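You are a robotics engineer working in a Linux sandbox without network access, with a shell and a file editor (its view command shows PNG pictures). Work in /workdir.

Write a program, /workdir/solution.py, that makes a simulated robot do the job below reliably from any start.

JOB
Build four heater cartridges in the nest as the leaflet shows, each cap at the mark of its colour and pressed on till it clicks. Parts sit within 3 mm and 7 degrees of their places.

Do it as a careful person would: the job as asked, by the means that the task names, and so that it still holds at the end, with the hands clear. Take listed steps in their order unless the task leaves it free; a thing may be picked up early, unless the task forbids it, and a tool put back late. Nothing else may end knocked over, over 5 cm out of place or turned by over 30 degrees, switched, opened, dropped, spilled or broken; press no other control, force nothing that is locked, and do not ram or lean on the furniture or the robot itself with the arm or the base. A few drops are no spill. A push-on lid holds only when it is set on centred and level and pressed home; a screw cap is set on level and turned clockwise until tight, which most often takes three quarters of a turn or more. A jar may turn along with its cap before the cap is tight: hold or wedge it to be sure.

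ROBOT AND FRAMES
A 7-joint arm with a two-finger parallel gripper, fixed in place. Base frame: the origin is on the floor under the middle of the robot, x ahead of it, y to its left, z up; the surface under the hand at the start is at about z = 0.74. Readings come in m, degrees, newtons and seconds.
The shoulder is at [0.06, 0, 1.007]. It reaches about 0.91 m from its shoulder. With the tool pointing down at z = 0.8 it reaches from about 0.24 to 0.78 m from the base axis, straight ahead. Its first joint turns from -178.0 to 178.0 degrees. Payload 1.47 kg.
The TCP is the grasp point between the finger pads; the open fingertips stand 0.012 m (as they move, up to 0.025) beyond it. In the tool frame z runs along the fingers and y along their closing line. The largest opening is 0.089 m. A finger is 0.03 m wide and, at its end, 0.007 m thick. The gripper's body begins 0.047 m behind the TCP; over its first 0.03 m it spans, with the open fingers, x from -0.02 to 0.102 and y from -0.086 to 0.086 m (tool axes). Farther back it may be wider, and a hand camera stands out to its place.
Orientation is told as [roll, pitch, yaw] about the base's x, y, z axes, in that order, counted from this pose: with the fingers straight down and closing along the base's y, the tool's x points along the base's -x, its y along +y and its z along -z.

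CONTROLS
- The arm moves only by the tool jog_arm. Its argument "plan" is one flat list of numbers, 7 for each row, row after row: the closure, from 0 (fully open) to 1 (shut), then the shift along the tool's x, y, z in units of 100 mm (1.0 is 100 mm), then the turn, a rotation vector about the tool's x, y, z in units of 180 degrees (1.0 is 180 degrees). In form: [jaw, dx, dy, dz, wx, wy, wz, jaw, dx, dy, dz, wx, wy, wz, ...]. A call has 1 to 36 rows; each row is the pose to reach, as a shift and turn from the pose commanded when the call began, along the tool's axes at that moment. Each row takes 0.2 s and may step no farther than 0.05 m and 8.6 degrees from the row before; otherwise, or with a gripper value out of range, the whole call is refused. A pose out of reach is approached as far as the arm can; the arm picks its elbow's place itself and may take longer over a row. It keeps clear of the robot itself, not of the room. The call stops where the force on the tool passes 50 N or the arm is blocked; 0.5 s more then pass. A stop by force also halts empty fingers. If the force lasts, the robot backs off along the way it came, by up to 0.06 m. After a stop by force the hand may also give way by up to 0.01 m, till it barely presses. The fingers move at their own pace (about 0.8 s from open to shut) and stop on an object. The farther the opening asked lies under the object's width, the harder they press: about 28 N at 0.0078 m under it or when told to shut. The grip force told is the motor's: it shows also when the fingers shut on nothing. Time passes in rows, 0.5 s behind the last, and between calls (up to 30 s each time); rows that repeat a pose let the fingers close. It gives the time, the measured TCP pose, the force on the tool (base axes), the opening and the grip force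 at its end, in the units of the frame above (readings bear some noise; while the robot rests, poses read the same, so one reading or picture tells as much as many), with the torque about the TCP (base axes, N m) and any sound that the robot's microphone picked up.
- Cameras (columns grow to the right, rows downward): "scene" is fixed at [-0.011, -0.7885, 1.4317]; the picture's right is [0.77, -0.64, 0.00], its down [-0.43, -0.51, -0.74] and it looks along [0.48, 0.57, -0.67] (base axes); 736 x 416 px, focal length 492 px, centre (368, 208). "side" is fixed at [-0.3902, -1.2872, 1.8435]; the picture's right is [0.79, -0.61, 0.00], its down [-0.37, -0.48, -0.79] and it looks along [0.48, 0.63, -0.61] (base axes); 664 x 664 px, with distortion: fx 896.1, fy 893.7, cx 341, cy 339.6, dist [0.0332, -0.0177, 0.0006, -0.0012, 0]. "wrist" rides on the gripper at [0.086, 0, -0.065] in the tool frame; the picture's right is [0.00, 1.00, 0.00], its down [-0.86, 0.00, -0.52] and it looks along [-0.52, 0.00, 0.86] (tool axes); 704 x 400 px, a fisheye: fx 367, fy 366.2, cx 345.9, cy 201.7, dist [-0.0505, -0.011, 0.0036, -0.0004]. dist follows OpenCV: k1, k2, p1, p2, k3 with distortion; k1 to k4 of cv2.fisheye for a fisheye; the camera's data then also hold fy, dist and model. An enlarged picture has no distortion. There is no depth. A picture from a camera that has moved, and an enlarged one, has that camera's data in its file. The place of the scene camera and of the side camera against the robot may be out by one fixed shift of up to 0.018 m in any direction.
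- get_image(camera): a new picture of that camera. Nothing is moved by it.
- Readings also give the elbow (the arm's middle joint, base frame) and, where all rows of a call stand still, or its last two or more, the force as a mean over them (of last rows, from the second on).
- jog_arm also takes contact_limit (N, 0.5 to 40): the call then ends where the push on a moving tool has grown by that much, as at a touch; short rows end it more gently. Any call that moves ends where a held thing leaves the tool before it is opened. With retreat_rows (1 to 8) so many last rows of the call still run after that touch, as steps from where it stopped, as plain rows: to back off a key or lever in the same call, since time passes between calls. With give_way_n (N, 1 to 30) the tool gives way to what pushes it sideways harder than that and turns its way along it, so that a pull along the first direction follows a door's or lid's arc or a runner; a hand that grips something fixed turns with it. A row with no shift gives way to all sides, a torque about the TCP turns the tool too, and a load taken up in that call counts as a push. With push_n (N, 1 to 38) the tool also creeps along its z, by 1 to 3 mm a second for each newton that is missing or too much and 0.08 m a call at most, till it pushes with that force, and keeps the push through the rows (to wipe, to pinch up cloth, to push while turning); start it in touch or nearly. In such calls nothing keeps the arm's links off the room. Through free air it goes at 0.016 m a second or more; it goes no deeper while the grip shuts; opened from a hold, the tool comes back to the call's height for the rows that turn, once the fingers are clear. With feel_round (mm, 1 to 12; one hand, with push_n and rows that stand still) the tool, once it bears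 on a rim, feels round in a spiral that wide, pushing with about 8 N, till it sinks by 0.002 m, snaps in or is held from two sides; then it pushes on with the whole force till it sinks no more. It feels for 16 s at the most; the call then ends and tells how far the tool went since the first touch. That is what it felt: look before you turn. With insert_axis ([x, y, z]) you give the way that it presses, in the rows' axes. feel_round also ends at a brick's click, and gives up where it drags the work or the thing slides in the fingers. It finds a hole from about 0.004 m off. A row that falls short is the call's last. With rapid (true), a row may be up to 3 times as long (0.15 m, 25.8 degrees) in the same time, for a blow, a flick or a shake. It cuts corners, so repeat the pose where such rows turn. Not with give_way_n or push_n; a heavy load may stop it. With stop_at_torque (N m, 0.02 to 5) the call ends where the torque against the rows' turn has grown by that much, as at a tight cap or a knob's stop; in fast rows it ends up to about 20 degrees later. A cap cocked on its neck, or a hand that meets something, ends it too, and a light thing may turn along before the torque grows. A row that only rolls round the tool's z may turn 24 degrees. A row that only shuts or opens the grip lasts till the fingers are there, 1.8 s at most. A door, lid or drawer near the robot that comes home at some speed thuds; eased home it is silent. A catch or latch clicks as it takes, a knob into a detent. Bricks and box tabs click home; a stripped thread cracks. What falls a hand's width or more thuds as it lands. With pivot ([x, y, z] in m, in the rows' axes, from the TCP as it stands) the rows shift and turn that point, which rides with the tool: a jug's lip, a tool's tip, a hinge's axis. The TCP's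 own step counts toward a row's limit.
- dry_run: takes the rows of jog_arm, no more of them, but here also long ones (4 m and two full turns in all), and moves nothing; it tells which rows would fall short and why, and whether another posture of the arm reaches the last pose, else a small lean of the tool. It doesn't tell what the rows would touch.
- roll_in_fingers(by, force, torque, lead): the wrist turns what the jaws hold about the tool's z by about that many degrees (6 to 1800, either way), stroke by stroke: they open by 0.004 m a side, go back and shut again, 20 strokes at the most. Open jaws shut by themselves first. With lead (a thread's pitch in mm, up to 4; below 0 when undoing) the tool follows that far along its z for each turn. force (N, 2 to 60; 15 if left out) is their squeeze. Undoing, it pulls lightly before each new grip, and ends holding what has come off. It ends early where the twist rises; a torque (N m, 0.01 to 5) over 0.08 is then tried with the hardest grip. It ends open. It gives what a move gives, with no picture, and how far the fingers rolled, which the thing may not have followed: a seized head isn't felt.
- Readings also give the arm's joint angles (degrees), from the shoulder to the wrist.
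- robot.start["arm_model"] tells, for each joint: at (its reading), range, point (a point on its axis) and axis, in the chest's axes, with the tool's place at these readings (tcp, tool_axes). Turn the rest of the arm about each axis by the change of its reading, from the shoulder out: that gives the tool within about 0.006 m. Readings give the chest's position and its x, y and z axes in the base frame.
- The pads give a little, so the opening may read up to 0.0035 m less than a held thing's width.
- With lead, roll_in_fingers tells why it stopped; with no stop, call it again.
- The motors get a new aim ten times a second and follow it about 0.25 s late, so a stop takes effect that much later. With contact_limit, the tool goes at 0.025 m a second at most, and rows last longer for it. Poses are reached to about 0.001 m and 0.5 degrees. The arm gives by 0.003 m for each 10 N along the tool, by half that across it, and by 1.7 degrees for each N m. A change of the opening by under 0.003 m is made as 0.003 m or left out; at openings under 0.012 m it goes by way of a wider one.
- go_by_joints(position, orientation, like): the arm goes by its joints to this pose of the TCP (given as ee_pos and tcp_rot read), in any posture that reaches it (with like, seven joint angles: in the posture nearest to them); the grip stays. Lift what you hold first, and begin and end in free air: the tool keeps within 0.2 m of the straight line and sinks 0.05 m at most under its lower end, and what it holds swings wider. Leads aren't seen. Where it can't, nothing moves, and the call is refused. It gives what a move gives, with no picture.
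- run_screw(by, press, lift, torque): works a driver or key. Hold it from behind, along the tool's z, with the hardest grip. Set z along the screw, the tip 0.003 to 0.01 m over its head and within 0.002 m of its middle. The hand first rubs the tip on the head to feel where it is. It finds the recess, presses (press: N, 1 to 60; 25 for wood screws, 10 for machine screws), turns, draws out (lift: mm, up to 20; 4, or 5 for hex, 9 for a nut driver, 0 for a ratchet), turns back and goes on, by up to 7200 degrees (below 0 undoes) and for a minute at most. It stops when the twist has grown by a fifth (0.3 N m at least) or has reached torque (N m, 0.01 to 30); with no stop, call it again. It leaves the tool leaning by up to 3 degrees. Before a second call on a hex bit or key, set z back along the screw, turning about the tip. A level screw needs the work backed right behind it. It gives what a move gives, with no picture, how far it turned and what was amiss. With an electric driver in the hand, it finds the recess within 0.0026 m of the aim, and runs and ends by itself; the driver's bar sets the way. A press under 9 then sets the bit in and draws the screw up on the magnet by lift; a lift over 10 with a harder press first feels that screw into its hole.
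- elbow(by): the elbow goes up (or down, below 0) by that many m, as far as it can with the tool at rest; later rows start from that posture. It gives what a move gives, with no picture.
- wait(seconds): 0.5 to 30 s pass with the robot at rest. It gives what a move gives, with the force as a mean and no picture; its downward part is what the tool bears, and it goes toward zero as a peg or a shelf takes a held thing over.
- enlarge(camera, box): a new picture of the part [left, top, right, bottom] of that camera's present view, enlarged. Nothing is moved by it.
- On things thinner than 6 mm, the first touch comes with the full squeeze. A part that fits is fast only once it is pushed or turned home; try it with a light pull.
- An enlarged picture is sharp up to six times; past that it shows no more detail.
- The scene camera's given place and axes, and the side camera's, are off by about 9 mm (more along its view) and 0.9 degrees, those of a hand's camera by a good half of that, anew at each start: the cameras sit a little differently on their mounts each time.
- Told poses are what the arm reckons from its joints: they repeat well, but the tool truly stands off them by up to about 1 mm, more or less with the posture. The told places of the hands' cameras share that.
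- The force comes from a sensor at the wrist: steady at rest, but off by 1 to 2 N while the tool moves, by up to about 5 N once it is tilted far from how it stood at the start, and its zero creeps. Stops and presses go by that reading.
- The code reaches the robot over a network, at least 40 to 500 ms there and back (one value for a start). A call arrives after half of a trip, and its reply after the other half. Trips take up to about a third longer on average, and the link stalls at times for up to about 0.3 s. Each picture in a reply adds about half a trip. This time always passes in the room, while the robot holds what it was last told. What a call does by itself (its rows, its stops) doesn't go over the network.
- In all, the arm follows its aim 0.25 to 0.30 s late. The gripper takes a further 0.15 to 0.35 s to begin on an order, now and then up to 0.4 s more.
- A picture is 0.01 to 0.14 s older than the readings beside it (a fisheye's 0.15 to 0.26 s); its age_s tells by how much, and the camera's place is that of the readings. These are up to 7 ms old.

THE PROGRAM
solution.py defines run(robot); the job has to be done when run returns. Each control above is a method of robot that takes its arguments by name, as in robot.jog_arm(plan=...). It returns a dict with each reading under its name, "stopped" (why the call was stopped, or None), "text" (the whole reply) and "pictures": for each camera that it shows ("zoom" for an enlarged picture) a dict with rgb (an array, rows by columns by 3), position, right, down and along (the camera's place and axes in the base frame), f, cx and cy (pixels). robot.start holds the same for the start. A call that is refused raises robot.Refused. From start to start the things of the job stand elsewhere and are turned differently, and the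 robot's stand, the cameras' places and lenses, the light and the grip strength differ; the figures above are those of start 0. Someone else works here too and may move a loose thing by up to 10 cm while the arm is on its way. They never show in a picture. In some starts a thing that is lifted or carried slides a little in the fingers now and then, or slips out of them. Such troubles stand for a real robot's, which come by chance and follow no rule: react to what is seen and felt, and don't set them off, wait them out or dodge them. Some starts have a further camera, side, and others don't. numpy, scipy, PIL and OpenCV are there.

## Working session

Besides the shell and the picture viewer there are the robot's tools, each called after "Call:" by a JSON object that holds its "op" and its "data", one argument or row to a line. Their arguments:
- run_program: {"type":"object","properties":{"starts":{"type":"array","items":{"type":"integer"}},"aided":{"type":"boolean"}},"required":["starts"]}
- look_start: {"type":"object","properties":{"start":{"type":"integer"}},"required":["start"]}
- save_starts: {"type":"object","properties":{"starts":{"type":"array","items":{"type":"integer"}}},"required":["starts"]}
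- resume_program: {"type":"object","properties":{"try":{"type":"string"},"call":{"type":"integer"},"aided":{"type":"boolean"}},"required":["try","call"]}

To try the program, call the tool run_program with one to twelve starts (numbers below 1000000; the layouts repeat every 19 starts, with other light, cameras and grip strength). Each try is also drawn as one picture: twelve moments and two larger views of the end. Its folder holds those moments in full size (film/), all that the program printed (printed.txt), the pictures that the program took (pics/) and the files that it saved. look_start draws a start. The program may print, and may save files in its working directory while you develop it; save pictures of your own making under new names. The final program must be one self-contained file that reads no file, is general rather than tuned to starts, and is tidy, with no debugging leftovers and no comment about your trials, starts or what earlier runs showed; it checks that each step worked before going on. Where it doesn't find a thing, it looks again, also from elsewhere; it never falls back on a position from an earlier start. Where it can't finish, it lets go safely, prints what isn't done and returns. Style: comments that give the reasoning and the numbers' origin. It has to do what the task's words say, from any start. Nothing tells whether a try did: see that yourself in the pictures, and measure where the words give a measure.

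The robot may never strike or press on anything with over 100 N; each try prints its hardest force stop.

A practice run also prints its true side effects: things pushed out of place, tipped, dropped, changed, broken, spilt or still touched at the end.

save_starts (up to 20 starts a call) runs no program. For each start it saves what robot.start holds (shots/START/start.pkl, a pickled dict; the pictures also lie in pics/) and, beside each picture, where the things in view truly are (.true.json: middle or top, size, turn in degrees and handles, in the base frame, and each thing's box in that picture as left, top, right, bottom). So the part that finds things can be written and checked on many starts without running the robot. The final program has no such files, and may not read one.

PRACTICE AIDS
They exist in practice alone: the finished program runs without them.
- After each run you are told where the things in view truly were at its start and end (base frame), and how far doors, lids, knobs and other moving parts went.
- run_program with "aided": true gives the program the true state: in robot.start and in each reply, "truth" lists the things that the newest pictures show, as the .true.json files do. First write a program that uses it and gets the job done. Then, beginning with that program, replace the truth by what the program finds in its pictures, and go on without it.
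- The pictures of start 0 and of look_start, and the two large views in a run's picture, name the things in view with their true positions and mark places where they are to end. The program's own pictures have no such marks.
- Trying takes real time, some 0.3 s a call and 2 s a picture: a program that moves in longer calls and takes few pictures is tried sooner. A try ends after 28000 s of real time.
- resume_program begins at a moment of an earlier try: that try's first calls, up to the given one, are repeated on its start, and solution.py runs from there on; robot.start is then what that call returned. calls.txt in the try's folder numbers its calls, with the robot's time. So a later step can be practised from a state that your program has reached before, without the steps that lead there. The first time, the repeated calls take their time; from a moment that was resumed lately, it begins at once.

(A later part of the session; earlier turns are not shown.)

```bash
cd /workdir; sed -n 1,330p dev/p7_build.py
```

```text
# ---------------------------------------------------------------------------
# The work itself
# ---------------------------------------------------------------------------
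class Eyes:
    """The wrist camera."""

    def __init__(self, robot, arm):
        self.robot, self.arm = robot, arm
        self.lens = robot.get_image(camera="wrist")["pictures"]["wrist"]
        self.mount_error = np.zeros(6)

    def view(self, picture):
        view = View(picture, self.mount_error, self.arm.gap)
        self.arm.agree_with(view)
        return view

    def keep_still(self):
        """The arm follows 0.3 s late, and a picture is up to 0.26 s older than the place told with it."""
        self.arm.read(self.robot.wait(seconds=0.5))

    def wide(self):
        self.keep_still()
        return self.view(self.robot.get_image(camera="wrist")["pictures"]["wrist"])

    def close_up(self, parts, margin):
        """An enlarged picture that takes in these parts and a margin round them."""
        self.keep_still()
        right, down, along = (self.arm.R @ CAMERA_AXES).T
        now = View(dict(self.lens, position=self.arm.p + self.arm.R @ CAMERA_AT, right=right, down=down, along=along),
                   self.mount_error, self.arm.gap)
        points, radii = (np.concatenate(values) for values in
                         zip(*(part.shape.spine(part.pose.p, part.pose.axis) for part in parts)))
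        pixels = now.project(points + (radii + margin)[:, None] * np.array([right, -right, down, -down])[:, None])
        low, high = pixels.min((0, 1)), pixels.max((0, 1))
        size = np.array(self.lens["rgb"].shape[1::-1])
        half = np.clip((high - low).max(), 60, size[1] - 2) / 2
        middle = np.clip((low + high) / 2, half, size - half)
        box = [*(middle - half).tolist(), *(middle + half).tolist()]
        return self.view(self.robot.enlarge(camera="wrist", box=box)["pictures"]["zoom"])


class Builder:
    OVERVIEW = 0.30         # the TCP's height over the bench at which the hand clears the leaflet
    HOVER = 35 * MM         # from a grip back to where the part is looked at
    GOOD_FIT = 0.45         # in close-ups true parts fit by 0.55 to 0.98, wrong poses by under 0.4
    ATTEMPTS = 10

    def __init__(self, robot):
        self.arm = Arm(robot)
        self.eyes = Eyes(robot, self.arm)
        self.nest = self.survey = None
        self.stacks = {}        # the parts that are built in, for each colour
        self.loose = []         # the parts that were seen lying about
        self.failures = []      # reaches that did not work out
        self.held = self.hold = None
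        self.in_work = None     # the shape and the colour being built in

    # ----- getting about -----

    def built(self):
        return [part for stack in self.stacks.values() for part in stack]

    def known(self):
        return self.loose + self.built()

    def planner(self, without=None):
        parts = [part for part in self.known() if part is not without]
        return Planner(self.arm.model, self.survey, parts, self.failures)

    def around(self, point):
        """The known things that may hide a part at this point."""
        things = self.loose + [part for colour in self.stacks for part in self.in_nest(colour)]
        return [part for part in things if apart(part.middle, point) < 0.1]

    def overview(self, target):
        """The tool's pose high over the bench with the camera looking at a point from above."""
        shoulder = self.arm.model.shoulder
        distance, direction = apart(target, shoulder), azimuth(target - shoulder)
        camera = np.clip(distance, 0.40, 0.66)
        # With a lean of 31 degrees the camera looks straight down, from 0.04 m beyond the TCP and
        # 0.4 m over the bench. 8 degrees less keep the point away from the fingers in the picture.
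        lean = 23 + np.degrees(np.arctan2(distance - camera, 0.4))
        return (at_height(shoulder + (camera - 0.04) * heading(direction), BENCH + self.OVERVIEW),
                hand_facing(direction, lean))

    def expect_held(self):
        """Empty jaws stand at the opening asked with no force, or are shut on each other."""
        for _ in range(2):
            if not self.held or (self.arm.grip_force > 1.5 and self.arm.gap > self.hold.width / 2):
                return
            self.arm.set_opening(self.arm.opening)
        lost, self.held = self.held, None
        raise Trouble(f"the {lost.shape.name} is not in the fingers")

    def feel(self, move, *pose, **options):
        """Runs a move and gives the reason if it was stopped. The robot's own alarm that a
        part has left the fingers can be false, so the grip decides that."""
        for _ in range(4):
            stopped = move(*pose, **options)
            self.expect_held()
            if "left the tool" not in (stopped or ""):
                break
        return stopped

    def go(self, move, *pose):
        stopped = self.feel(move, *pose)
        if stopped:
            raise Trouble(f"the arm was stopped on its way: {stopped}")

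    def swing(self, p, R):
        self.go(self.arm.swing, p, R, self.arm.model.solve(p[None], R[None])[0][0])

    def travel(self, p, R, may_detour=True):
        """Up, across and down to a pose in free air."""
        arm, shoulder, load = self.arm, self.arm.model.shoulder, []
        if self.held:
            spine, radii = self.held.shape.spine(self.hold.p, self.hold.axis)
            load = [spine + radii[:, None] * side for side in (X, -X, UP, -UP)]
        passage = Passage(Room(self.survey, self.known()), arm, load)
        start, end = passage.ends(p, R, 15 * MM)
        q = arm.model.solve(end[None], R[None])[0][0]
        turns = np.array([arm.R, *arm.joint_path(q)[1][1:-1], R])
        straight = passage.raised(np.linspace(start, end, len(turns)), turns, 15 * MM)
        near = np.abs(q - arm.joints).max() < 0.3
        swing = None if near else passage.swing(p, R)
        if swing:
            start, end, q = swing
            if start[2] > arm.p[2] + 2 * MM:
                self.go(arm.move, start)
            self.go(arm.swing, end, R, q)
        elif may_detour and not (passage.clear(straight, turns) and apart(straight, shoulder).min() > 0.24):
            between = azimuth(arm.p + p - 2 * shoulder)
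            self.travel(at_height(shoulder + 0.4 * heading(between), BENCH + 0.25), hand_facing(between), False)
            self.travel(p, R, False)
        else:
            corners = [0, -1] if near else slice(None)
            self.go(arm.follow, [*zip(straight[corners], turns[corners]), (p, R)])
        if np.linalg.norm(arm.p - p) > 1.5 * MM:
            self.go(arm.move, p, R)
        if np.linalg.norm(arm.p - p) > 4 * MM or angle_between(arm.R[:, 2], R[:, 2]) > 3:
            raise Trouble("the arm did not get to where it was sent")

    # ----- finding things -----

    def find_the_nest(self):
        """Looks round till the nest is found and the camera calibrated on it."""
        problem = "the nest is nowhere to be seen"
        for distance, direction in itertools.product((0.36, 0.5, 0.65), (15, -15, -45, 45, 75)):
            try:
                self.swing(*self.overview(self.arm.model.shoulder + distance * heading(direction)))
                self.nest = find_nest(self.eyes.wide())
                if self.nest:
                    return self.calibrate_on_nest()
            except Trouble as trouble:
                problem = str(trouble)
                self.arm.move(at_height(self.arm.p, BENCH + self.OVERVIEW))
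        raise GiveUp(problem)

    def calibrate_on_nest(self):
        """Gives the pictures of the whole bench that were taken on the way."""
        # Turning and leaning the hand about the marks tells the camera's shift from its tilt.
        marks, views = np.mean(list(self.nest.marks.values()), axis=0), []
        for facing, lean, distance in ((0, 25, 0.27), (-60, 0, 0.21), (-120, 20, 0.25), (-50, -15, 0.27),
                                       (0, 0, 0.20), (50, 25, 0.21), (120, 0, 0.23), (65, -10, 0.28)):
            R = hand_facing(azimuth(self.nest.back) + facing, lean)
            self.swing(marks - R @ (CAMERA_AT + distance * CAMERA_AXES[:, 2]), R)
            views.append(self.eyes.wide())
        self.go(self.arm.move, at_height(self.arm.p, BENCH + self.OVERVIEW))
        from_above = self.look_over_bench()
        self.eyes.mount_error, self.nest = calibrate(views + from_above, self.nest)
        self.stacks = {colour: [] for colour in self.nest.bores}
        return from_above

    def look_over_bench(self, shift=0.0):
        """Wide pictures that show every place within reach at least twice."""
        self.arm.set_opening(FULL_OPENING)
        views = []
        for along, back in ((-0.14, 0.14), (-0.38, 0.08), (-0.36, -0.14), (-0.18, -0.19), (0, -0.21), (0.2, -0.19),
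                            (0.44, -0.18), (0.32, -0.03), (0.52, 0.1), (0.3, 0.16), (0.1, 0.06)):
            pose = self.overview(self.nest.point(along + shift, back + shift / 2, 0))
            (self.travel if self.survey else self.swing)(*pose)
            views.append(self.eyes.wide())
        return views

    def missing(self, shape):
        return [colour for colour, stack in self.stacks.items() if len(stack) <= STEPS.index(shape)]

    def lacking(self, shape):
        """How many parts of this shape are not accounted for."""
        return len(self.missing(shape)) - sum(part.shape is shape for part in self.loose)

    def take_stock(self, views):
        """Maps the bench and accounts for the parts still needed. What has moved is looked at closely."""
        before, first = self.loose, self.survey and self.survey.first
        self.survey, self.loose = Survey(views, self.nest, first), []
        doubtful = []
        for shape in (CAP, SHELL, WICK, CONTACT, UNIT):
            others = []
            for part in self.survey.ready_parts(shape, self.known() + doubtful) if self.lacking(shape) else []:
                same = [old for old in before if old.shape is shape and apart(old.pose.p, part.pose.p) < 5 * MM
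                        and angle_between(old.pose.axis, part.pose.axis) < 15]
                laid_out = not first and part.upright and self.survey.trays[self.survey.cells(part.pose.p)]
                if self.lacking(shape) and (same or laid_out):
                    self.loose += same[:1] or [part]
                else:
                    others.append(part)
            doubtful += others[:self.lacking(shape)]
        for trials in itertools.chain(([part] for part in doubtful), self.hiding_places()):
            if trials:
                self.inspect(trials)
        self.survey.slim()

    def hiding_places(self):
        """While parts are lacking: for one likely place after the other, what might lie there."""
        def at(spot):
            return [Part(shape, Pose(spot + shape.to_middle * UP, UP)) for shape in STEPS if self.lacking(shape)]

        def unknown(spot):
            return not any(part.covers(spot) for part in self.known())

        if any(map(self.lacking, STEPS)) and self.in_work:
            yield from map(at, itertools.islice(filter(unknown, self.survey.newcomers()), 6))
            # Caught in the mouth of the bore that it was meant for.
            shape, colour = self.in_work
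            yield at(self.nest.bores[colour] + ((shape.seat + 25) * MM - shape.to_middle) * UP)
        for shape in STEPS:
            for part in self.survey.suspects(shape, self.known())[:6] if self.lacking(shape) else []:
                yield [part] if self.lacking(shape) and unknown(part.middle) else []

    def inspect(self, trials):
        """Looks closely, from two sides, at a place where one of these parts may be, and books what is there."""
        middle, views = trials[0].middle, []
        sideways = np.cross(UP, unit_vector(at_height(middle - self.arm.model.shoulder, 0)))
        for side in (0.09, -0.09):
            self.travel(*self.overview(middle + side * sideways))
            views.append(self.eyes.close_up(trials, 35 * MM))
            views[-1].in_the_way = self.around(middle)
        part = max((self.measured(trial, views) for trial in trials), key=lambda part: part.pose.fit)
        trace("inspect", part.shape, views, part.pose) #DEV
        if self.believable(part):
            self.loose.insert(0, part)
        return part in self.loose

    def believable(self, part):
        """What is built or booked already has round edges too, and must not be taken for another part."""
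        under = [other for other in self.known() if other.covers(part.middle)]
        twin = any(other.shape is part.shape and np.linalg.norm(other.middle - part.middle) < 10 * MM
                   for other in under)
        sunk = any(apart(other.pose.p, part.middle) < 12 * MM and part.middle[2] < other.pose.p[2]
                   for stack in self.stacks.values() for other in stack
                   if len(stack) != STEPS.index(part.shape) or part.pose.axis[2] < 0.9)
        inside = self.survey.clearance(part.shape, part.pose, ndimage.minimum_filter) < -NEST_HEIGHT
        return part.pose.fit > (0.6 if under else self.GOOD_FIT) and not (twin or sunk or inside)

    def measured(self, trial, views):
        """The part that fits these close views best, starting from a guess at it."""
        shape = trial.shape
        starts = search(shape, views, [trial.pose], (X, Y, UP), 6 * MM, 1.5 * MM)
        pose = best_fit(shape, views, starts, reach=2 * MM)
        pose.fit = self.agreement(shape, views, pose)
        # A shell's outline is the same end for end, so a known direction is kept.
        if pose.fit < (0.5 if shape in (SHELL, UNIT) else 0.8):
            other = any_pose(shape, views, trial.middle)
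            other.fit = self.agreement(shape, views, other)
            pose = max(pose, other, key=lambda pose: pose.fit)
        # The fit is good to about a degree, and what stands on its end stands plumb.
        if abs(pose.axis[2]) > np.cos(np.radians(3)):
            pose.axis = np.sign(pose.axis[2]) * UP
        # A wick is the same both ways up, and a shell that stands shows which end is open.
        if shape in (SHELL, WICK) and pose.axis[2] < (-0.7 if shape is SHELL else 0):
            pose = pose.end_for_end(shape)
        if shape is SHELL and pose.axis[2] > 0.7 and not looks_open(views[0], pose):
            pose = pose.end_for_end(shape)
        return Part(shape, self.survey.settled(shape, pose), cap_colour(views[0], pose) if shape is CAP else "")

    @staticmethod
    def agreement(shape, views, pose):
        """The worst fit in any view, each allowed the millimetre by which the arm may stand off."""
        return min(refine(shape, [view], pose, view.axes.T[:2], reach=1.2 * MM).fit for view in views)

    def on_hand(self, shape, colour):
        """The loose parts that would do for this bore. If none is in sight, looks anew from other places."""
        for shift in (None, 0.06, -0.06, 0):
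            if shift is not None:
                self.take_stock(self.look_over_bench(shift))
            parts = [part for part in self.loose if part.shape is shape and part.colour in ("", colour)]
            if parts:
                return parts
        raise GiveUp("none is to be seen")

    # ----- handling -----

    def pick(self, part, reach):
        """Looks at the part from just above, takes it and lifts it free."""
        arm, shape, hold = self.arm, part.shape, reach.hold
        self.failures.append(reach)     # till it has worked
        arm.set_opening(hold.opening)
        self.travel(reach.p + self.HOVER * way_out(reach.R), reach.R)
        self.loose.remove(part)
        view = self.eyes.close_up([part], 10 * MM)
        view.in_the_way = self.around(part.middle)
        if part.upright:
            pose = best_fit(shape, [view], search(shape, [view], [part.pose], (X, Y), 8 * MM), tipping=False)
        else:
            # Two views gave a lying part's height and slope better than this one can.
            guesses = [Pose(part.pose.p, turn(UP, angle) @ part.pose.axis) for angle in (0, -3, 3)]
            poses = [refine(shape, [view], start, (X, Y), across(start.axis)[:1])
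                     for start in search(shape, [view], guesses, (X, Y), 8 * MM, keep=5)]
            # A long outline fits nearly as well when shifted along itself, so each mm of shift costs 0.01.
            pose = max(poses, key=lambda pose: pose.fit - 0.01 * apart(pose.p, part.pose.p) / MM)
        trace("pick", shape, [view], pose) #DEV
        if pose.fit < self.GOOD_FIT or (shape is CAP and cap_colour(view, pose) != part.colour):
            raise Trouble(f"the {shape.name} is no longer where it was seen")
        if shape is SHELL and part.upright and not looks_open(view, pose):
            raise Trouble("the shell stands upside down")
        p, R = hold.tool_pose_near(pose, reach.R)
        self.go(arm.move, p + 0.6 * self.HOVER * way_out(R), R)
        if arm.move(p, R, contact_limit=5) and np.linalg.norm(arm.p - p) > 2 * MM:
            raise Trouble(f"the fingers met something {np.linalg.norm(arm.p - p) / MM:.0f} mm short of the {shape.name}")
        arm.set_opening(max(hold.width - shape.squeeze * MM, 0))
        print(f"    grip {arm.gap / MM:.1f} {arm.grip_force} f {arm.force}") #DEV
        # The pads centre the part between them; in their plane it is where the arm has really got to.
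        place, axis = np.where(Y, [hold.p, hold.axis], [pose.p - arm.p, pose.axis] @ arm.R)
        self.held, self.hold = part, replace(hold, p=place, axis=unit_vector(axis))
        self.expect_held()
        self.failures.pop()
        self.go(arm.move, p + self.HOVER * way_out(R), R)
```

```bash
cd /workdir; sed -n 331,620p dev/p7_build.py
```

```text
    def let_go(self):
        self.held = None
        self.arm.set_opening(self.hold.width + 10 * MM)
        self.go(self.arm.move, self.arm.p + self.HOVER * way_out(self.arm.R))

    def pose_in_hand(self):
        return Pose(self.arm.p + self.arm.R @ self.hold.p, self.arm.R @ self.hold.axis)

    def lay_down(self, reach):
        """Lets the held part go where the reach has it, and sees how it has come to lie."""
        self.failures.append(reach)     # till it has worked
        self.travel(reach.p + 25 * MM * UP, reach.R)
        self.feel(self.arm.move, reach.p - 1.5 * MM * UP, reach.R, contact_limit=3)
        part = replace(self.held, pose=self.pose_in_hand())
        self.let_go()
        if not self.inspect([part]):
            raise Trouble(f"the {part.shape.name} did not stay where it was laid")
        self.failures.pop()

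    def rake(self, part):
        """Draws a part that is wedged in somewhere into the open, and sees how it has come to lie."""
        arm = self.arm
        reach, depth = self.planner(without=part).raking(part)
        if reach.cost == np.inf:
            raise Trouble(f"there is no room or reach to get at the {part.shape.name}")
        print(f"rake {part.shape.name} at {part.pose.p.round(4)} {part.pose.axis.round(2)} way {reach.onward.round(2)} cost {reach.cost:.1f} lean {angle_between(reach.R[:, 2], -UP):.0f} facing {azimuth(reach.R[:, 2]):.0f} depth {depth / MM:.0f}") #DEV
        self.failures.append(reach)     # a second go shall be a different one
        arm.set_opening(0)
        self.travel(reach.p, reach.R)
        self.loose.remove(part)
        unloaded, lowest = arm.force, reach.p[2] - depth + 4 * MM
        # The edge feels its way down whatever is there, to 4 mm over the ground. Pressed on by
        # 1 mm, which is 3 N, it takes the part along by friction if it doesn't get behind it.
        for _ in range(11):
            if (arm.force - unloaded)[2] < 2 and arm.p[2] > lowest + 1 * MM:
                if arm.move(at_height(arm.p, lowest), contact_limit=2):
                    arm.move(arm.p - 1 * MM * UP)
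            print(f"    edge {(arm.p[2] - lowest) / MM + 4:.1f} f {(arm.force - unloaded).round(1)}") #DEV
            if arm.move(arm.p + RAKE_STROKE / 11 * reach.onward, contact_limit=10):
                break
        moved = replace(part, pose=Pose(part.pose.p + 0.7 * at_height(arm.p - reach.p, 0), part.pose.axis))
        self.go(arm.move, arm.p + (depth + 10 * MM) * UP)
        arm.set_opening(FULL_OPENING)
        if not self.inspect([moved]):
            raise Trouble(f"the {part.shape.name} did not come along with the fingers")

    def put_down(self):
        """Frees the fingers of what they still hold: on a free spot if they can, else right below."""
        for _ in range(2):
            try:
                if self.held:
                    planner = self.planner()
                    laying = planner.laying(self.hold, planner.lies(self.held.shape))
                    if laying.cost < np.inf:
                        self.lay_down(laying)
            except Trouble as trouble:
                print(f"while putting a part down: {trouble}")
        if self.held:
            self.arm.move(at_height(self.arm.p, self.nest.bench), contact_limit=3)
            self.held = None
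            self.arm.set_opening(self.arm.gap + 10 * MM)

    def clear_hand(self):
        """After trouble: puts down what is still held, and backs the fingers out of where they are."""
        self.put_down()
        if self.arm.move(self.arm.p + self.HOVER * way_out(self.arm.R)):
            # Rows are blocked close to the robot's own body, from where its joints still find a way.
            above = self.arm.p + 0.15 * UP
            self.swing(above, hand_facing(azimuth(above - self.arm.model.shoulder)))

    def in_nest(self, colour):
        """The nest's body round a bore and what is built into it."""
        return [Part(BLOCK, Pose(self.nest.bores[colour], UP))] + self.stacks[colour]

    def held_shape(self):
        shape = self.held.shape
        return replace(shape, squash=self.arm.gap / self.hold.width) if shape is WICK else shape

    def see_held(self, colour):
        """Measures the hold anew; gives the picture, and whether the part has moved in the fingers.
        Between flat pads it can only slide and swivel."""
        shape, told = self.held_shape(), self.pose_in_hand()
        mouth = Pose(self.nest.bores[colour] + SHELL.seat * MM * UP * bool(self.stacks[colour]), UP)
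        view = self.eyes.close_up([Part(shape, told), Part(BORE, mouth)], 8 * MM)
        view.in_the_way = self.in_nest(colour)
        R, told = view.tool_R, self.pose_in_hand()
        starts = search(shape, [view], [told], (R[:, 0], R[:, 2]), 4 * MM, keep=2)
        pose = best_fit(shape, [view], starts, tipping=False)
        swivelled = refine(shape, [view], pose, (X, Y, UP), [np.cross(told.axis, R[:, 1])])
        if swivelled.fit < 0.6:
            guesses = [Pose(told.p, turn(R[:, 1], angle) @ told.axis) for angle in range(-48, 49, 4)]
            for start in search(shape, [view], guesses, (R[:, 0], R[:, 2]), 18 * MM, 1.2 * MM, keep=5):
                other = refine(shape, [view], start, (X, Y, UP), [np.cross(start.axis, R[:, 1])])
                swivelled = max(swivelled, other, key=lambda pose: pose.fit)
        if swivelled.fit > pose.fit + 0.02:
            pose = swivelled
        trace("held", shape, [view], pose) #DEV
        if pose.fit < self.GOOD_FIT:
            raise Trouble(f"the {shape.name} is not to be made out in the fingers")
        # The distance from the camera is told by the part's size alone, and that is good to a percent
        # or two. While the part shows where it should, the known hold is the better guess for it.
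        sight = unit_vector(told.p - view.eye)
        if np.linalg.norm(np.cross(pose.p - told.p, sight)) < 1.2 * MM:
            pose.p = pose.p - 0.7 * ((pose.p - told.p) @ sight) * sight
        self.hold = replace(self.hold, p=(pose.p - view.tool_p) @ R, axis=pose.axis @ R)
        return view, np.linalg.norm(pose.p - told.p) > 3 * MM or angle_between(pose.axis, told.axis) > 4

    def see_target(self, colour, view):
        """The point that the held part's axis must go through. Seen in the same picture as the
        part, the arm's own error of up to a millimetre drops out."""
        shape, stack = self.held.shape, self.stacks[colour]
        guide = stack[0 if shape in (WICK, UNIT) else -1] if stack else Part(BORE, Pose(self.nest.bores[colour], UP))
        view.in_the_way = [part for part in self.in_nest(colour) if part is not guide]
        view.in_the_way.append(Part(shape, self.pose_in_hand()))
        pose = refine(guide.shape, [view], guide.pose, (X, Y), reach=1 * MM)
        trace("target", guide.shape, [view], pose) #DEV
        if pose.fit < self.GOOD_FIT or apart(pose.p, guide.pose.p) > 2.5 * MM:
            pose = guide.pose
        return pose.p + (WIRE_END * pose.axis if shape is CONTACT else 0)

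    def insert(self, colour):
        """Brings the held part over its bore, lines it up by sight and lowers it by feel."""
        arm, shape, bore, stack = self.arm, self.held.shape, self.nest.bores[colour], self.stacks[colour]
        top = bore[2] + (0, SHELL.seat * MM, SHELL.seat * MM, WIRE_TOP, WIRE_TOP)[len(stack)]
        over = Pose(at_height(bore, top + 12 * MM + shape.below), UP)
        nudges = [(0, 0), (0, 0), (1, 0), (-1, 0), (0, 1), (0, -1), (2, 0), (-2, 0)]
        planned = None
        for _ in range(14):
            if planned is None or abs(self.hold.tilt - planned.hold.tilt) > 6:
                planned, = self.planner().insertions(shape, [self.hold], bore)
                if planned.cost == np.inf or not -40 < self.hold.tilt < 100:
                    raise Trouble(f"the {shape.name} has swivelled too far in the fingers")
            self.travel(*self.hold.tool_pose_near(over, planned.R))
            view, moved = self.see_held(colour)
            if moved:
                continue
            if not nudges:
                break
            facing = unit_vector(at_height(np.cross(arm.R[:, 1], UP), 0))
            target = self.see_target(colour, view) + 0.7 * MM * np.array(nudges.pop(0)) @ [facing, arm.R[:, 1]]
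            p, R = self.hold.tool_pose_near(Pose(at_height(target, over.p[2] - 5 * MM), UP), arm.R)
            self.go(arm.move, p, R)
            # Play in the joints leaves the part's foot up to 1 mm off. That is taken out on the way down.
            for _ in range(2):
                held = self.pose_in_hand()
                print(f"    foot {((held.p - shape.below * held.axis - target)[:2] / MM).round(2)}") #DEV
                self.go(arm.move, arm.p + at_height(target - held.p + shape.below * held.axis, -2 * MM))
            held = self.pose_in_hand(); print(f"    foot {((held.p - shape.below * held.axis - target)[:2] / MM).round(2)}") #DEV
            lowest = release_height(shape, self.hold, bore)
            on_seat = lowest < bore[2] + (shape.seat + 1) * MM
            bottom = arm.p - (self.pose_in_hand().p[2] - lowest + 2 * MM * on_seat) * UP
            self.feel(arm.move, bottom, contact_limit=shape.push)
            short = self.pose_in_hand().p[2] - lowest
            print(f"    lowered: short {short / MM:.1f} aim-bore {((target - bore)[:2] / MM).round(1)} err {((arm.p - bottom)[:2] / MM).round(1)} f {arm.force} {arm.clicked}") #DEV
            # A part that caught on an edge may have slid in the fingers instead of stopping the hand.
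            if short < (CAP_PROUD if shape is CAP else 3 * MM) and not self.see_held(colour)[1]:
                self.let_go()
                return
            self.go(arm.move, p, R)
        raise Trouble(f"the {shape.name} does not go in")

    def see_seated(self, shape, colour):
        """Looks into the bore; gives the part's pose if it is there, seated or standing proud."""
        seat = seated_pose(shape, self.nest.bores[colour])
        R = hand_facing(azimuth(self.nest.back))
        self.travel(at_height(seat.p - 0.03 * self.nest.back, self.nest.bench + 0.15), R)
        view = self.eyes.close_up([Part(shape, seat)], 12 * MM)
        view.in_the_way = self.in_nest(colour)
        # Higher up, the rim of the shell can pass for a part, so the fit has to be better there.
        for heights, least_fit in (((0, 2), 0.58), (range(4, 40, 4), 0.68)):
            guesses = [Pose(seat.p + height * MM * UP, UP) for height in heights]
            starts = search(shape, [view], guesses, (X, Y, UP), 2.1 * MM, 0.7 * MM)
            pose = best_fit(shape, [view], starts, tipping=False, reach=0.7 * MM)
            trace("seated", shape, [view], pose, f"off {((pose.p - seat.p) / MM).round(1)}") #DEV
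            if pose.fit > least_fit and apart(pose.p, seat.p) < 2.5 * MM and (shape is not SHELL or looks_open(view, pose)):
                return best_fit(shape, [view], [pose], tipping=shape is UNIT, reach=0.5 * MM)
        return None

    def press_cap(self, cap):
        """Presses on both sides of the brass contact with the fingertips, harder and harder, till it clicks."""
        arm, R = self.arm, hand_facing(azimuth(self.nest.back))
        arm.set_opening(19 * MM)
        touch = cap.p + fingertip(19 * MM) * UP
        self.travel(touch + 10 * MM * UP, R)
        unloaded = arm.force
        arm.move(touch - 6 * MM * UP, R, contact_limit=3)
        start, pressed = arm.p, np.zeros(3)
        for _ in range(16):
            force = arm.force - unloaded
            print(f"    press {force.round(1)} {((arm.p - start) / MM).round(1)} {arm.clicked}") #DEV
            if arm.clicked or force[2] > 44:
                break
            # The arm gives about 0.4 mm for each N, and strays sideways as it does; that is taken back.
            step = at_height(start - arm.p + 0.1 * MM * force, -np.clip(0.3 * (48 - force[2]), 0.8, 2.5) * MM)
            pressed += step
            if arm.move(arm.p + step):
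                break
        arm.move(arm.p - pressed)
        arm.move(start + 15 * MM * UP, R)
        return arm.clicked

    def finish_part(self, shape, colour):
        """Checks that the part is in its place, a cap pressed on, and books it; tells whether it is there."""
        pose = self.see_seated(shape, colour)
        if pose and shape is CAP and not self.arm.clicked:
            if not self.press_cap(pose):
                raise GiveUp("it does not click")
            pose = self.see_seated(shape, colour)
        seat = seated_pose(shape, self.nest.bores[colour])
        if not pose or pose.p[2] > seat.p[2] + 3 * MM:
            return False
        self.stacks[colour].append(Part(shape, Pose(seat.p, pose.axis)))
        return True

    def fit_part(self, shape, colour):
        """One part from where it lies into its place, or to where it can be taken better."""
        parts = self.on_hand(shape, colour)
        for part in parts:
            pick, laying = self.planner(without=part).plan(part, self.nest.bores[colour])
            if pick:
                break
        else:
            self.rake(parts[0])
            return
        print(f"{shape.name} {colour}: at {part.pose.p.round(4)} {part.pose.axis.round(2)} fit {part.pose.fit:.2f} tilt {pick.hold.tilt:.0f} {(pick.hold.p / MM).round()} cost {pick.cost:.1f} {'lay %.1f' % laying.cost if laying else ''}") #DEV
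        self.pick(part, pick)
        if laying:
            self.lay_down(laying)
            return
        self.insert(colour)
        if not self.finish_part(shape, colour):
            raise Trouble(f"the {shape.name} is not in its place")

    def build_in(self, shape, colour):
        """Keeps at one part till it is in. After any trouble it finds out anew where things are."""
        self.in_work, self.failures, self.arm.clicked, troubled = (shape, colour), [], False, False
        for _ in range(self.ATTEMPTS):
            try:
                if troubled:
                    self.clear_hand()
                    # A part that slipped out over its bore may well have fallen into it.
                    if self.finish_part(shape, colour):
                        return
                    self.take_stock(self.look_over_bench())
                    troubled = False
                self.fit_part(shape, colour)
                if colour not in self.missing(shape):
                    return
            except Trouble as trouble:
                print(f"{colour} {shape.name}: {trouble}; looking again")
                troubled = True
        self.clear_hand()
        raise GiveUp(f"it is not in after {self.ATTEMPTS} attempts")

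    def build(self):
        self.take_stock(self.find_the_nest())
        for step, shape in enumerate(STEPS):
            # From the right: a unit goes in with the hand on its side, over the shells still empty.
            for colour, stack in reversed(self.stacks.items()):
                try:
                    if len(stack) == step:
                        self.build_in(shape, colour)
                except GiveUp as reason:
                    print(f"{colour} {shape.name}: given up, as {reason}")

    def report(self):
        undone = {colour: [shape.name for shape in STEPS[len(self.stacks.get(colour, ())):]] for colour in HUES}
        for colour, names in undone.items():
            if names:
                print(f"Not done: the {colour} cartridge lacks its {', '.join(names)}.")
        if not any(undone.values()):
            print("All four cartridges are built.")


def run(robot):
    builder = Builder(robot)
    try:
        builder.build()
    except (Trouble, GiveUp) as reason:
        print(f"Stopped, as {reason}")
    builder.put_down()
    builder.arm.move(at_height(builder.arm.p, BENCH + builder.OVERVIEW))
    builder.report()
```

```bash
cd /workdir; cat dev/debug.py; cat dev/x_wedge.py; ls runs 2>/dev/null | tail; ls
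```

```text
# ---- development only ----
import pickle, time, os, traceback
np.set_printoptions(suppress=True, linewidth=200, legacy='1.25')
_RD = []; _SH = []; _N = [0]; _T = [0]
def trace(tag, shape, views, pose, extra=''):
    _N[0] += 1
    v = views[0]
    hand = f" hand {((pose.p - v.tool_p) @ v.tool_R / MM).round(1)}" if tag == 'held' else ''
    print(f"  #{_N[0]} t{_T[0]:.0f} {tag} {shape.name} fit {pose.fit:.2f} p {pose.p.round(4)} off-vertical {angle_between(pose.axis, UP):.1f}{hand} {extra}")
    _SH.append(('fit', dict(n=_N[0], tag=tag, shape=shape.name, p=pose.p, axis=pose.axis, fit=pose.fit, views=[w.index for w in views], squash=shape.squash, way=[(q.shape.name, q.pose.p, q.pose.axis) for q in v.in_the_way]), None))
_view = Eyes.view
def _view2(self, picture):
    v = _view(self, picture); v.index = len(_SH)
    kind = 'zoom' if picture.get('model') != 'fisheye' else _KIND[0]
    _SH.append((kind, dict(picture, rgb=cv2.imencode('.png', picture['rgb'])[1], err=self.mount_error), self.arm.gap)); return v
Eyes.view = _view2
_KIND = ['find']
_fn = find_nest
def find_nest(view):
    n = _fn(view)
    if n: _KIND[0] = 'cal'
    return n
_lob = Builder.look_over_bench
def _lob2(self, *a):
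    _KIND[0] = 'survey'; return _lob(self, *a)
Builder.look_over_bench = _lob2
_ts = Builder.take_stock
def _ts2(self, *a):
    t = time.time(); _ts(self, *a)
    print('stock', ' '.join(sh.name + ':' + ','.join(f'{p.pose.fit:.2f}' for p in self.loose if p.shape is sh) for sh in STEPS), f'{time.time() - t:.0f}s nest {self.nest.middle.round(4)} err {(self.eyes.mount_error * 1e3).round(1)}')
Builder.take_stock = _ts2
_read = Arm.read
def _read2(self, reply):
    _T[0] = reply['t']; _RD.append([reply['t'], *reply['ee_pos'], *reply['tcp_rot'], *reply['joint angles'], *reply['force'], reply['finger_gap'], reply['grasp_force']])
    if reply.get('heard'): print('    heard', reply['heard'], reply['t'])
    if reply['stopped'] and 'as much as was asked' not in reply['stopped']: print('    STOP', reply['t'], reply['stopped'][:200])
    return _read(self, reply)
Arm.read = _read2
_TRUTH = {}
class _Spy:
    def __init__(s, r): s._r = r
    def __getattr__(s, n):
        f = getattr(s._r, n)
        if n in ('get_image', 'enlarge'):
            def h(**k):
                r = f(**k)
                if r.get('truth'): _SH.append(('truth', r['truth'], None))
                return r
            return h
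        if n != 'go_by_joints': return f
        def g(**k):
            try: return f(**k)
            except s._r.Refused as e:
                print('    go_by_joints no:', str(e)[:200], np.round(k['position'], 3), np.round(k['orientation']), np.round(k['like'])); raise
        return g
_run = run
def run(robot):
    import io, contextlib, sys
    log = open('log.txt', 'w', buffering=1); t = time.time(); err = None
    try:
        with contextlib.redirect_stdout(log): _run(_Spy(robot))
    except Exception:
        err = traceback.format_exc(); log.write(err)
    finally:
        log.close(); np.savetxt('reads.txt', np.array(_RD), fmt='%.4g'); pickle.dump(_SH, open('shots.pkl', 'wb'))
    L = [l.rstrip()[:110] for l in open('log.txt') if 'looking again' in l or 'Not done' in l or 'All four' in l or 'refused' in l or 'given up' in l or 'Stopped' in l]
    import resource
    print(len(L), '\n'.join(L[-2:]), f'[{time.time() - t:.0f}s cpu {time.process_time():.0f}s {resource.getrusage(0).ru_maxrss >> 10} MB]')
    if err: print(err[-700:])

# experiment: wedge parts against walls, then get them out again
_rng = np.random.default_rng()
def shape_r(part): return part.shape.radius
def _wall_spot(self, part, kind):
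    room = Room(self.survey, [p for p in self.known() if p is not part]); S = self.survey; sh = self.arm.model.shoulder
    h = S.heights - S.nest.bench
    flat = cv2.morphologyEx(room.heights, cv2.MORPH_GRADIENT, np.ones((3, 3))) < 1 * MM
    flat &= (S.mat | S.trays) & (room.heights < S.nest.bench + 2 * TRAY_FLOOR)
    d, (ri, ci) = ndimage.distance_transform_edt(flat, return_indices=True); d = d * CELL
    hh = ndimage.maximum_filter(h, 9)[ri, ci]; isPart = ndimage.maximum_filter(room.heights - S.heights, 7)[ri, ci] > 0.001
    r = apart(S.grid, sh)
    want = 0.045 if part.shape in (UNIT, SHELL) else 0.018 + shape_r(part)
    ok = (np.abs(d - want) < 0.003) & (r > 0.36) & (r < 0.68) & ~isPart & (S.grid[..., 0] > 0.1)
    inside = S.trays
    sel = {'in': ok & inside, 'corner': ok & inside, 'out': ok & ~inside & (np.abs(hh - 0.016) < 0.002), 'nest': ok & (np.abs(hh - 0.03) < 0.002)}[kind]
    cells = np.argwhere(sel)
    if not len(cells): return None
    if kind == 'corner':
        lab = ndimage.label(S.trays)[0]; cs = np.array(ndimage.center_of_mass(S.trays, lab, lab[sel]))
        far = np.linalg.norm(cells - cs, axis=1); i = np.argsort(-far)[_rng.integers(6)]
        c = tuple(cells[i]); way = unit_vector(at_height(S.grid[c] - S.grid[tuple(cs[i].astype(int))], 0))
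        n = unit_vector(at_height(S.grid[ri[c], ci[c]] - S.grid[c], 0)); t = np.cross(UP, n); way = unit_vector(n + np.sign(t @ way) * t)
    else:
        c = tuple(cells[_rng.integers(len(cells))]); way = unit_vector(at_height(S.grid[ri[c], ci[c]] - S.grid[c], 0))
    return at_height(S.grid[c], S.heights[c]), way
def _wedge(self, part, kind, rise):
    arm = self.arm; shape = part.shape
    P = self.planner(without=part)
    pick = P.picks([rim_holds(shape, 0)], part.pose)[0]
    for _ in range(12):
        ws = _wall_spot(self, part, kind)
        if ws is None: print('no wall', kind); return None
        spot, way = ws
        R = np.array([hand_facing(a, 0 if rise == 90 else 56) for a in _rng.permutation(np.arange(0, 360, 15))])
        p = spot + (shape.below + (3 if rise == 90 else 9) * MM) * UP - R @ pick.hold.p
        lay = P.cheapest([P.priced(P.room, pick.hold, p, R, _rng.uniform(0, 1, len(R)))])[0]
        if lay.cost < np.inf: break
    else: print('no way to wedge'); return None
    self.pick(part, pick)
    self.travel(lay.p + 25 * MM * UP, lay.R); self.feel(arm.move, lay.p, lay.R, contact_limit=3)
    part = replace(self.held, pose=self.pose_in_hand()); self.let_go()
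    arm.set_opening(0)
    a = azimuth(way); out = azimuth(spot - arm.model.shoulder)
    f = min((a + 90, a - 90), key=lambda f: abs((f - out + 180) % 360 - 180)); R = hand_facing(f)
    back = (0.045 if shape in (UNIT, SHELL) else shape.radius + 0.012) + 0.012
    p = spot - back * way + (fingertip(0) + 3 * MM) * UP
    self.travel(p + 0.04 * UP, R)
    if not arm.move(p, R, contact_limit=3): arm.move(p + 0.1 * way, R, contact_limit=1.5)
    end = arm.p; arm.move(arm.p - 4 * MM * way); arm.move(arm.p + 0.05 * UP); arm.set_opening(FULL_OPENING)
    guess = at_height(end + (7 * MM + shape.radius) * way, spot[2] + 0.01)
    t = Part(shape, Pose(guess + shape.to_middle * part.pose.axis, part.pose.axis))
    if not self.inspect([t]): self.take_stock(self.look_over_bench())
    return min((p for p in self.loose if p.shape is shape), key=lambda p: apart(p.middle, guess))
def _build(self):
    self.take_stock(self.find_the_nest())
    self.in_work = (CONTACT, 'red')
    cases = [(CONTACT, 'corner', 90), (CONTACT, 'in', -22), (CONTACT, 'out', -22), (CONTACT, 'nest', 90), (CONTACT, 'nest', -22), (CONTACT, 'corner', -22),
             (CONTACT, 'out', -22), (CAP, 'corner', 0), (CAP, 'out', 0), (CAP, 'nest', 0)]
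    for i in _rng.permutation(len(cases))[:8]:
        shape, kind, rise = cases[i]; self.failures = []
        try:
            cand = [p for p in self.loose if p.shape is shape and (p.upright or shape is UNIT)]
            if not cand: continue
            part = _wedge(self, cand[_rng.integers(len(cand))], kind, rise)
            if not part: continue
            pick, laying = self.planner(without=part).plan(part, self.nest.bores['red'])
            print('CASE', shape.name, kind, rise, 'axis', part.pose.axis.round(2), 'pick', pick and round(pick.cost, 1))
            before = part.middle
            self.rake(part); part = self.loose[0]
            pick, laying = self.planner(without=part).plan(part, self.nest.bores['red'])
            print('RAKED', shape.name, ((part.middle - before) / MM).round(), 'axis', part.pose.axis.round(2), 'pick', pick and round(pick.cost, 1))
            if pick and laying: self.pick(part, pick); self.lay_down(laying); print('LAID', self.loose[0].pose.axis.round(2))
        except Trouble as t:
            print('trouble', t); self.clear_hand(); self.take_stock(self.look_over_bench())
Builder.build = _build
020_start52
020_start54
021_start0
021_start12
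021_start2
021_start5
022_start1
022_start13
022_start3
022_start7
build.sh
cache
dev
mont.py
pics
runs
sh.py
shots
solution.py
start0
sumlog.sh
```

```bash
cd /workdir; cat dev/lab.py dev/ed.py sumlog.sh dev/x_drops.py; cat /tmp/stock.txt | tail -20
```

```text
import pickle,json,glob,time,sys,os
sys.path.insert(0,'/workdir/dev')
for n in sorted(glob.glob('/workdir/dev/p[0-9]_*.py')): exec(compile(open(n).read(),n,'exec'))
from mont import mont
np.set_printoptions(suppress=True,linewidth=170,precision=4,legacy='1.25')
SH={s.name:s for s in STEPS+(BORE,BLOCK)}
def truth(st): return json.load(open(f'/workdir/shots/{st%19}/pics/000_side.true.json'))['things']
def rundir(run): return glob.glob(f'/workdir/runs/{int(run):03d}_*')[0] if str(run).isdigit() else f'/workdir/runs/{run}'
class Run:
    def __init__(s,run):
        s.dir=rundir(run); s.S=pickle.load(open(s.dir+'/shots.pkl','rb')); s.fits={d['n']:d for k,d,g in s.S if k=='fit'}; s.cache={}
        s.err=[d['err'] for k,d,g in s.S if k not in('fit','truth','mark') and 'err' in d][-1]
    def view(s,i):
        if i not in s.cache:
            k,d,g=s.S[i]; d=dict(d)
            if d['rgb'].ndim<3: d['rgb']=cv2.imdecode(d['rgb'],1)
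            s.cache[i]=View(d,s.err,g)
        return s.cache[i]
    def views(s,kind): return [s.view(i) for i,(k,d,g) in enumerate(s.S) if k==kind]
    def fit(s,n):
        f=s.fits[n]; vs=[s.view(i) for i in f['views']]
        for v in vs: v.in_the_way=[Part(SH[a],Pose(b,c)) for a,b,c in f.get('way',[])]
        return replace(SH[f['shape']],squash=f['squash']) if f.get('squash',1)!=1 else SH[f['shape']],vs,Pose(f['p'],f['axis'],f['fit'])
    def show(s,ns,out='/tmp/a.png',cols=3,scale=0.6,edges=False):
        ims=[];labels=[]
        for n in ns:
            sh,vs,pose=s.fit(n)
            for v in vs: ims.append(draw(sh,v,pose,edges=edges)); labels.append(f"#{n} {s.fits[n]['tag']} {pose.fit:.2f}")
        if os.path.exists(out): os.remove(out)
        mont(ims,out,cols,scale,labels)
def load(run):
    S=pickle.load(open(rundir(run)+'/shots.pkl','rb')); V=[(t,View(dict(p,rgb=p['rgb'] if p['rgb'].ndim==3 else cv2.imdecode(p['rgb'],1)),np.zeros(6),g)) for t,p,g in S if t in('find','cal','survey')][:30]
    nest=find_nest([v for t,v in V if t=='find'][-1]); err,nest=calibrate([v for t,v in V if t in('cal','survey')][:19],nest)
    for t,v in V: v.correct(err)
    return V,nest
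def draw(shape,v,pose,im=None,col=(0,0,255),edges=True):
    if im is None:
        im=v.rgb[...,::-1].copy()
        if edges:
            v.edges(1); e=np.linalg.norm(v.edge_maps['thin'],axis=2); im=np.maximum(im,(e*200).astype(np.uint8)[...,None]*np.array([1,1,0],np.uint8))
    o=Outline(shape,v,pose.p,pose.axis,1e-3); uv=v.project(pose.p+o.local@o.frames(pose.p[None],pose.axis[None])[0])
    for u in uv: cv2.circle(im,(int(u[0]*16),int(u[1]*16)),22 if o.scale>2500 else 8,col,-1,cv2.LINE_AA,4)
    return im
def start_of(st): return pickle.load(open(f'/workdir/shots/{st}/start.pkl','rb'))
def mapimg(S,parts=(),pts=None,scale=1.3):
    im=np.median([np.where(v.shows(S.grid)[...,None],v.sample(S.grid),np.nan) for v in S.views],0) if 0 else np.nanmedian([np.where(v.shows(S.grid)[...,None],v.sample(S.grid),np.nan) for v in S.views],0)
    im=np.nan_to_num(im).astype(np.uint8)[...,::-1].copy(); h=S.heights-S.nest.bench
    for lv,c in ((.002,(255,255,0)),(.02,(0,255,0)),(.05,(0,0,255)),(.15,(255,0,255))):
        cv2.drawContours(im,cv2.findContours((h>lv).astype(np.uint8),cv2.RETR_LIST,cv2.CHAIN_APPROX_NONE)[0],-1,c,1)
    for p in parts:
        r,c=S.cells(p.shape.spine(p.pose.p,p.pose.axis)[0]); im[r,c]=(0,0,255)
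    if pts is not None: r,c=S.cells(pts); im[r,c]=(0,255,255)
    return cv2.resize(im[::-1],None,fx=scale,fy=scale)
def cached(name):
    pics,err,n=pickle.load(open(glob.glob(f'/workdir/cache/{name}*')[0],'rb')); return [View(p,err,g) for p,g in pics],Nest(*n)
NAMES=[os.path.basename(f)[:-4] for f in sorted(glob.glob('/workdir/cache/*.pkl'))]
P1,P2,P3,P4,P5,P6,P7=[f'/workdir/dev/{n}.py' for n in('p1_parts','p2_arm','p3_view','p4_nest','p5_bench','p6_plan','p7_build')]
DBG='/workdir/dev/debug.py'
def sub(path,old,new,count=1):
    s=open(path).read(); assert old in s,(path,old[:80]); open(path,'w').write(s.replace(old,new,count))
def between(path,a,b,new):
    s=open(path).read(); i=s.index(a); j=s.index(b,i) if b else len(s); open(path,'w').write(s[:i]+new+s[j:])
#!/bin/bash
# brief of run logs: troubles with the lines before them
for d in "$@"; do for f in /workdir/runs/$d*/log.txt; do echo "== $(basename $(dirname $f))"; grep -n -B${B:-2} -E "looking again|Not done|given up|Stopped|STOP|thud|while putting|Traceback" $f | grep -v "^--" | cut -c1-${W:-165}; done; done

# experiment: let parts fall on their way to the nest
_rng = np.random.default_rng()
def _drop(self, colour, share):
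    arm = self.arm; shape = self.held.shape; bore = self.nest.bores[colour]
    z = Room(self.survey, self.known()).ceiling + 0.02 + shape.below + _rng.uniform(0, 0.03) + (arm.p[2] - self.pose_in_hand().p[2])
    a = at_height(arm.p, z); b = at_height(bore, z)
    if share > 0.1: arm.move(a)
    else: a = arm.p; b = a + 0.03 * UP
    end = a + share * (b - a)
    poses = arm.line(end, arm.R, (arm.p, arm.R)); step = (end - a) / len(poses) * (share < 0.9)
    rows = arm.rows(poses); arm.opening = self.hold.width + 4 * MM
    rows = np.array(rows + arm.rows([(end + step * min(i, 2), arm.R) for i in (1, 2, 3)])).reshape(-1, 7)
    rows[-5:, 0] = rows[-1, 0]
    arm.read(arm.robot.jog_arm(plan=rows.ravel().tolist()))
    print('DROPPED', shape.name, round(share, 2), arm.p.round(3))
    arm.set_opening(max(self.hold.width - shape.squeeze * MM, 0))
_insert = Builder.insert
_DONE = set()
def _insert2(self, colour):
    key = (self.held.shape.name, colour)
    if key not in _DONE and _rng.uniform() < 0.35:
        _DONE.add(key)
        _drop(self, colour, min(_rng.uniform(0.1, 1.1), 1)); self.expect_held()
    return _insert(self, colour)
Builder.insert = _insert2
012_start0 20 ['un0.52', 'un0.51', 'un0.49', 'un0.49'] [] 14s
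012_start2 20 ['un0.60', 'un0.54', 'un0.52', 'un0.52'] [] 14s
014_start1 20 ['un0.52', 'un0.52', 'un0.49', 'un0.45'] [] 12s
014_start4 20 ['un0.56', 'un0.56', 'un0.55', 'un0.51'] [] 14s
014_start5 20 ['un0.59', 'un0.56', 'un0.51', 'un0.48'] [] 18s
014_start6 20 ['un0.57', 'un0.57', 'un0.56', 'un0.54'] [] 18s
014_start7 20 ['un0.57', 'un0.55', 'un0.49', 'un0.48'] [] 18s
015_start11 20 ['un0.64', 'un0.50', 'un0.43', 'un0.38'] [] 17s
015_start15 20 ['un0.58', 'un0.56', 'un0.55', 'un0.49'] [] 18s
```

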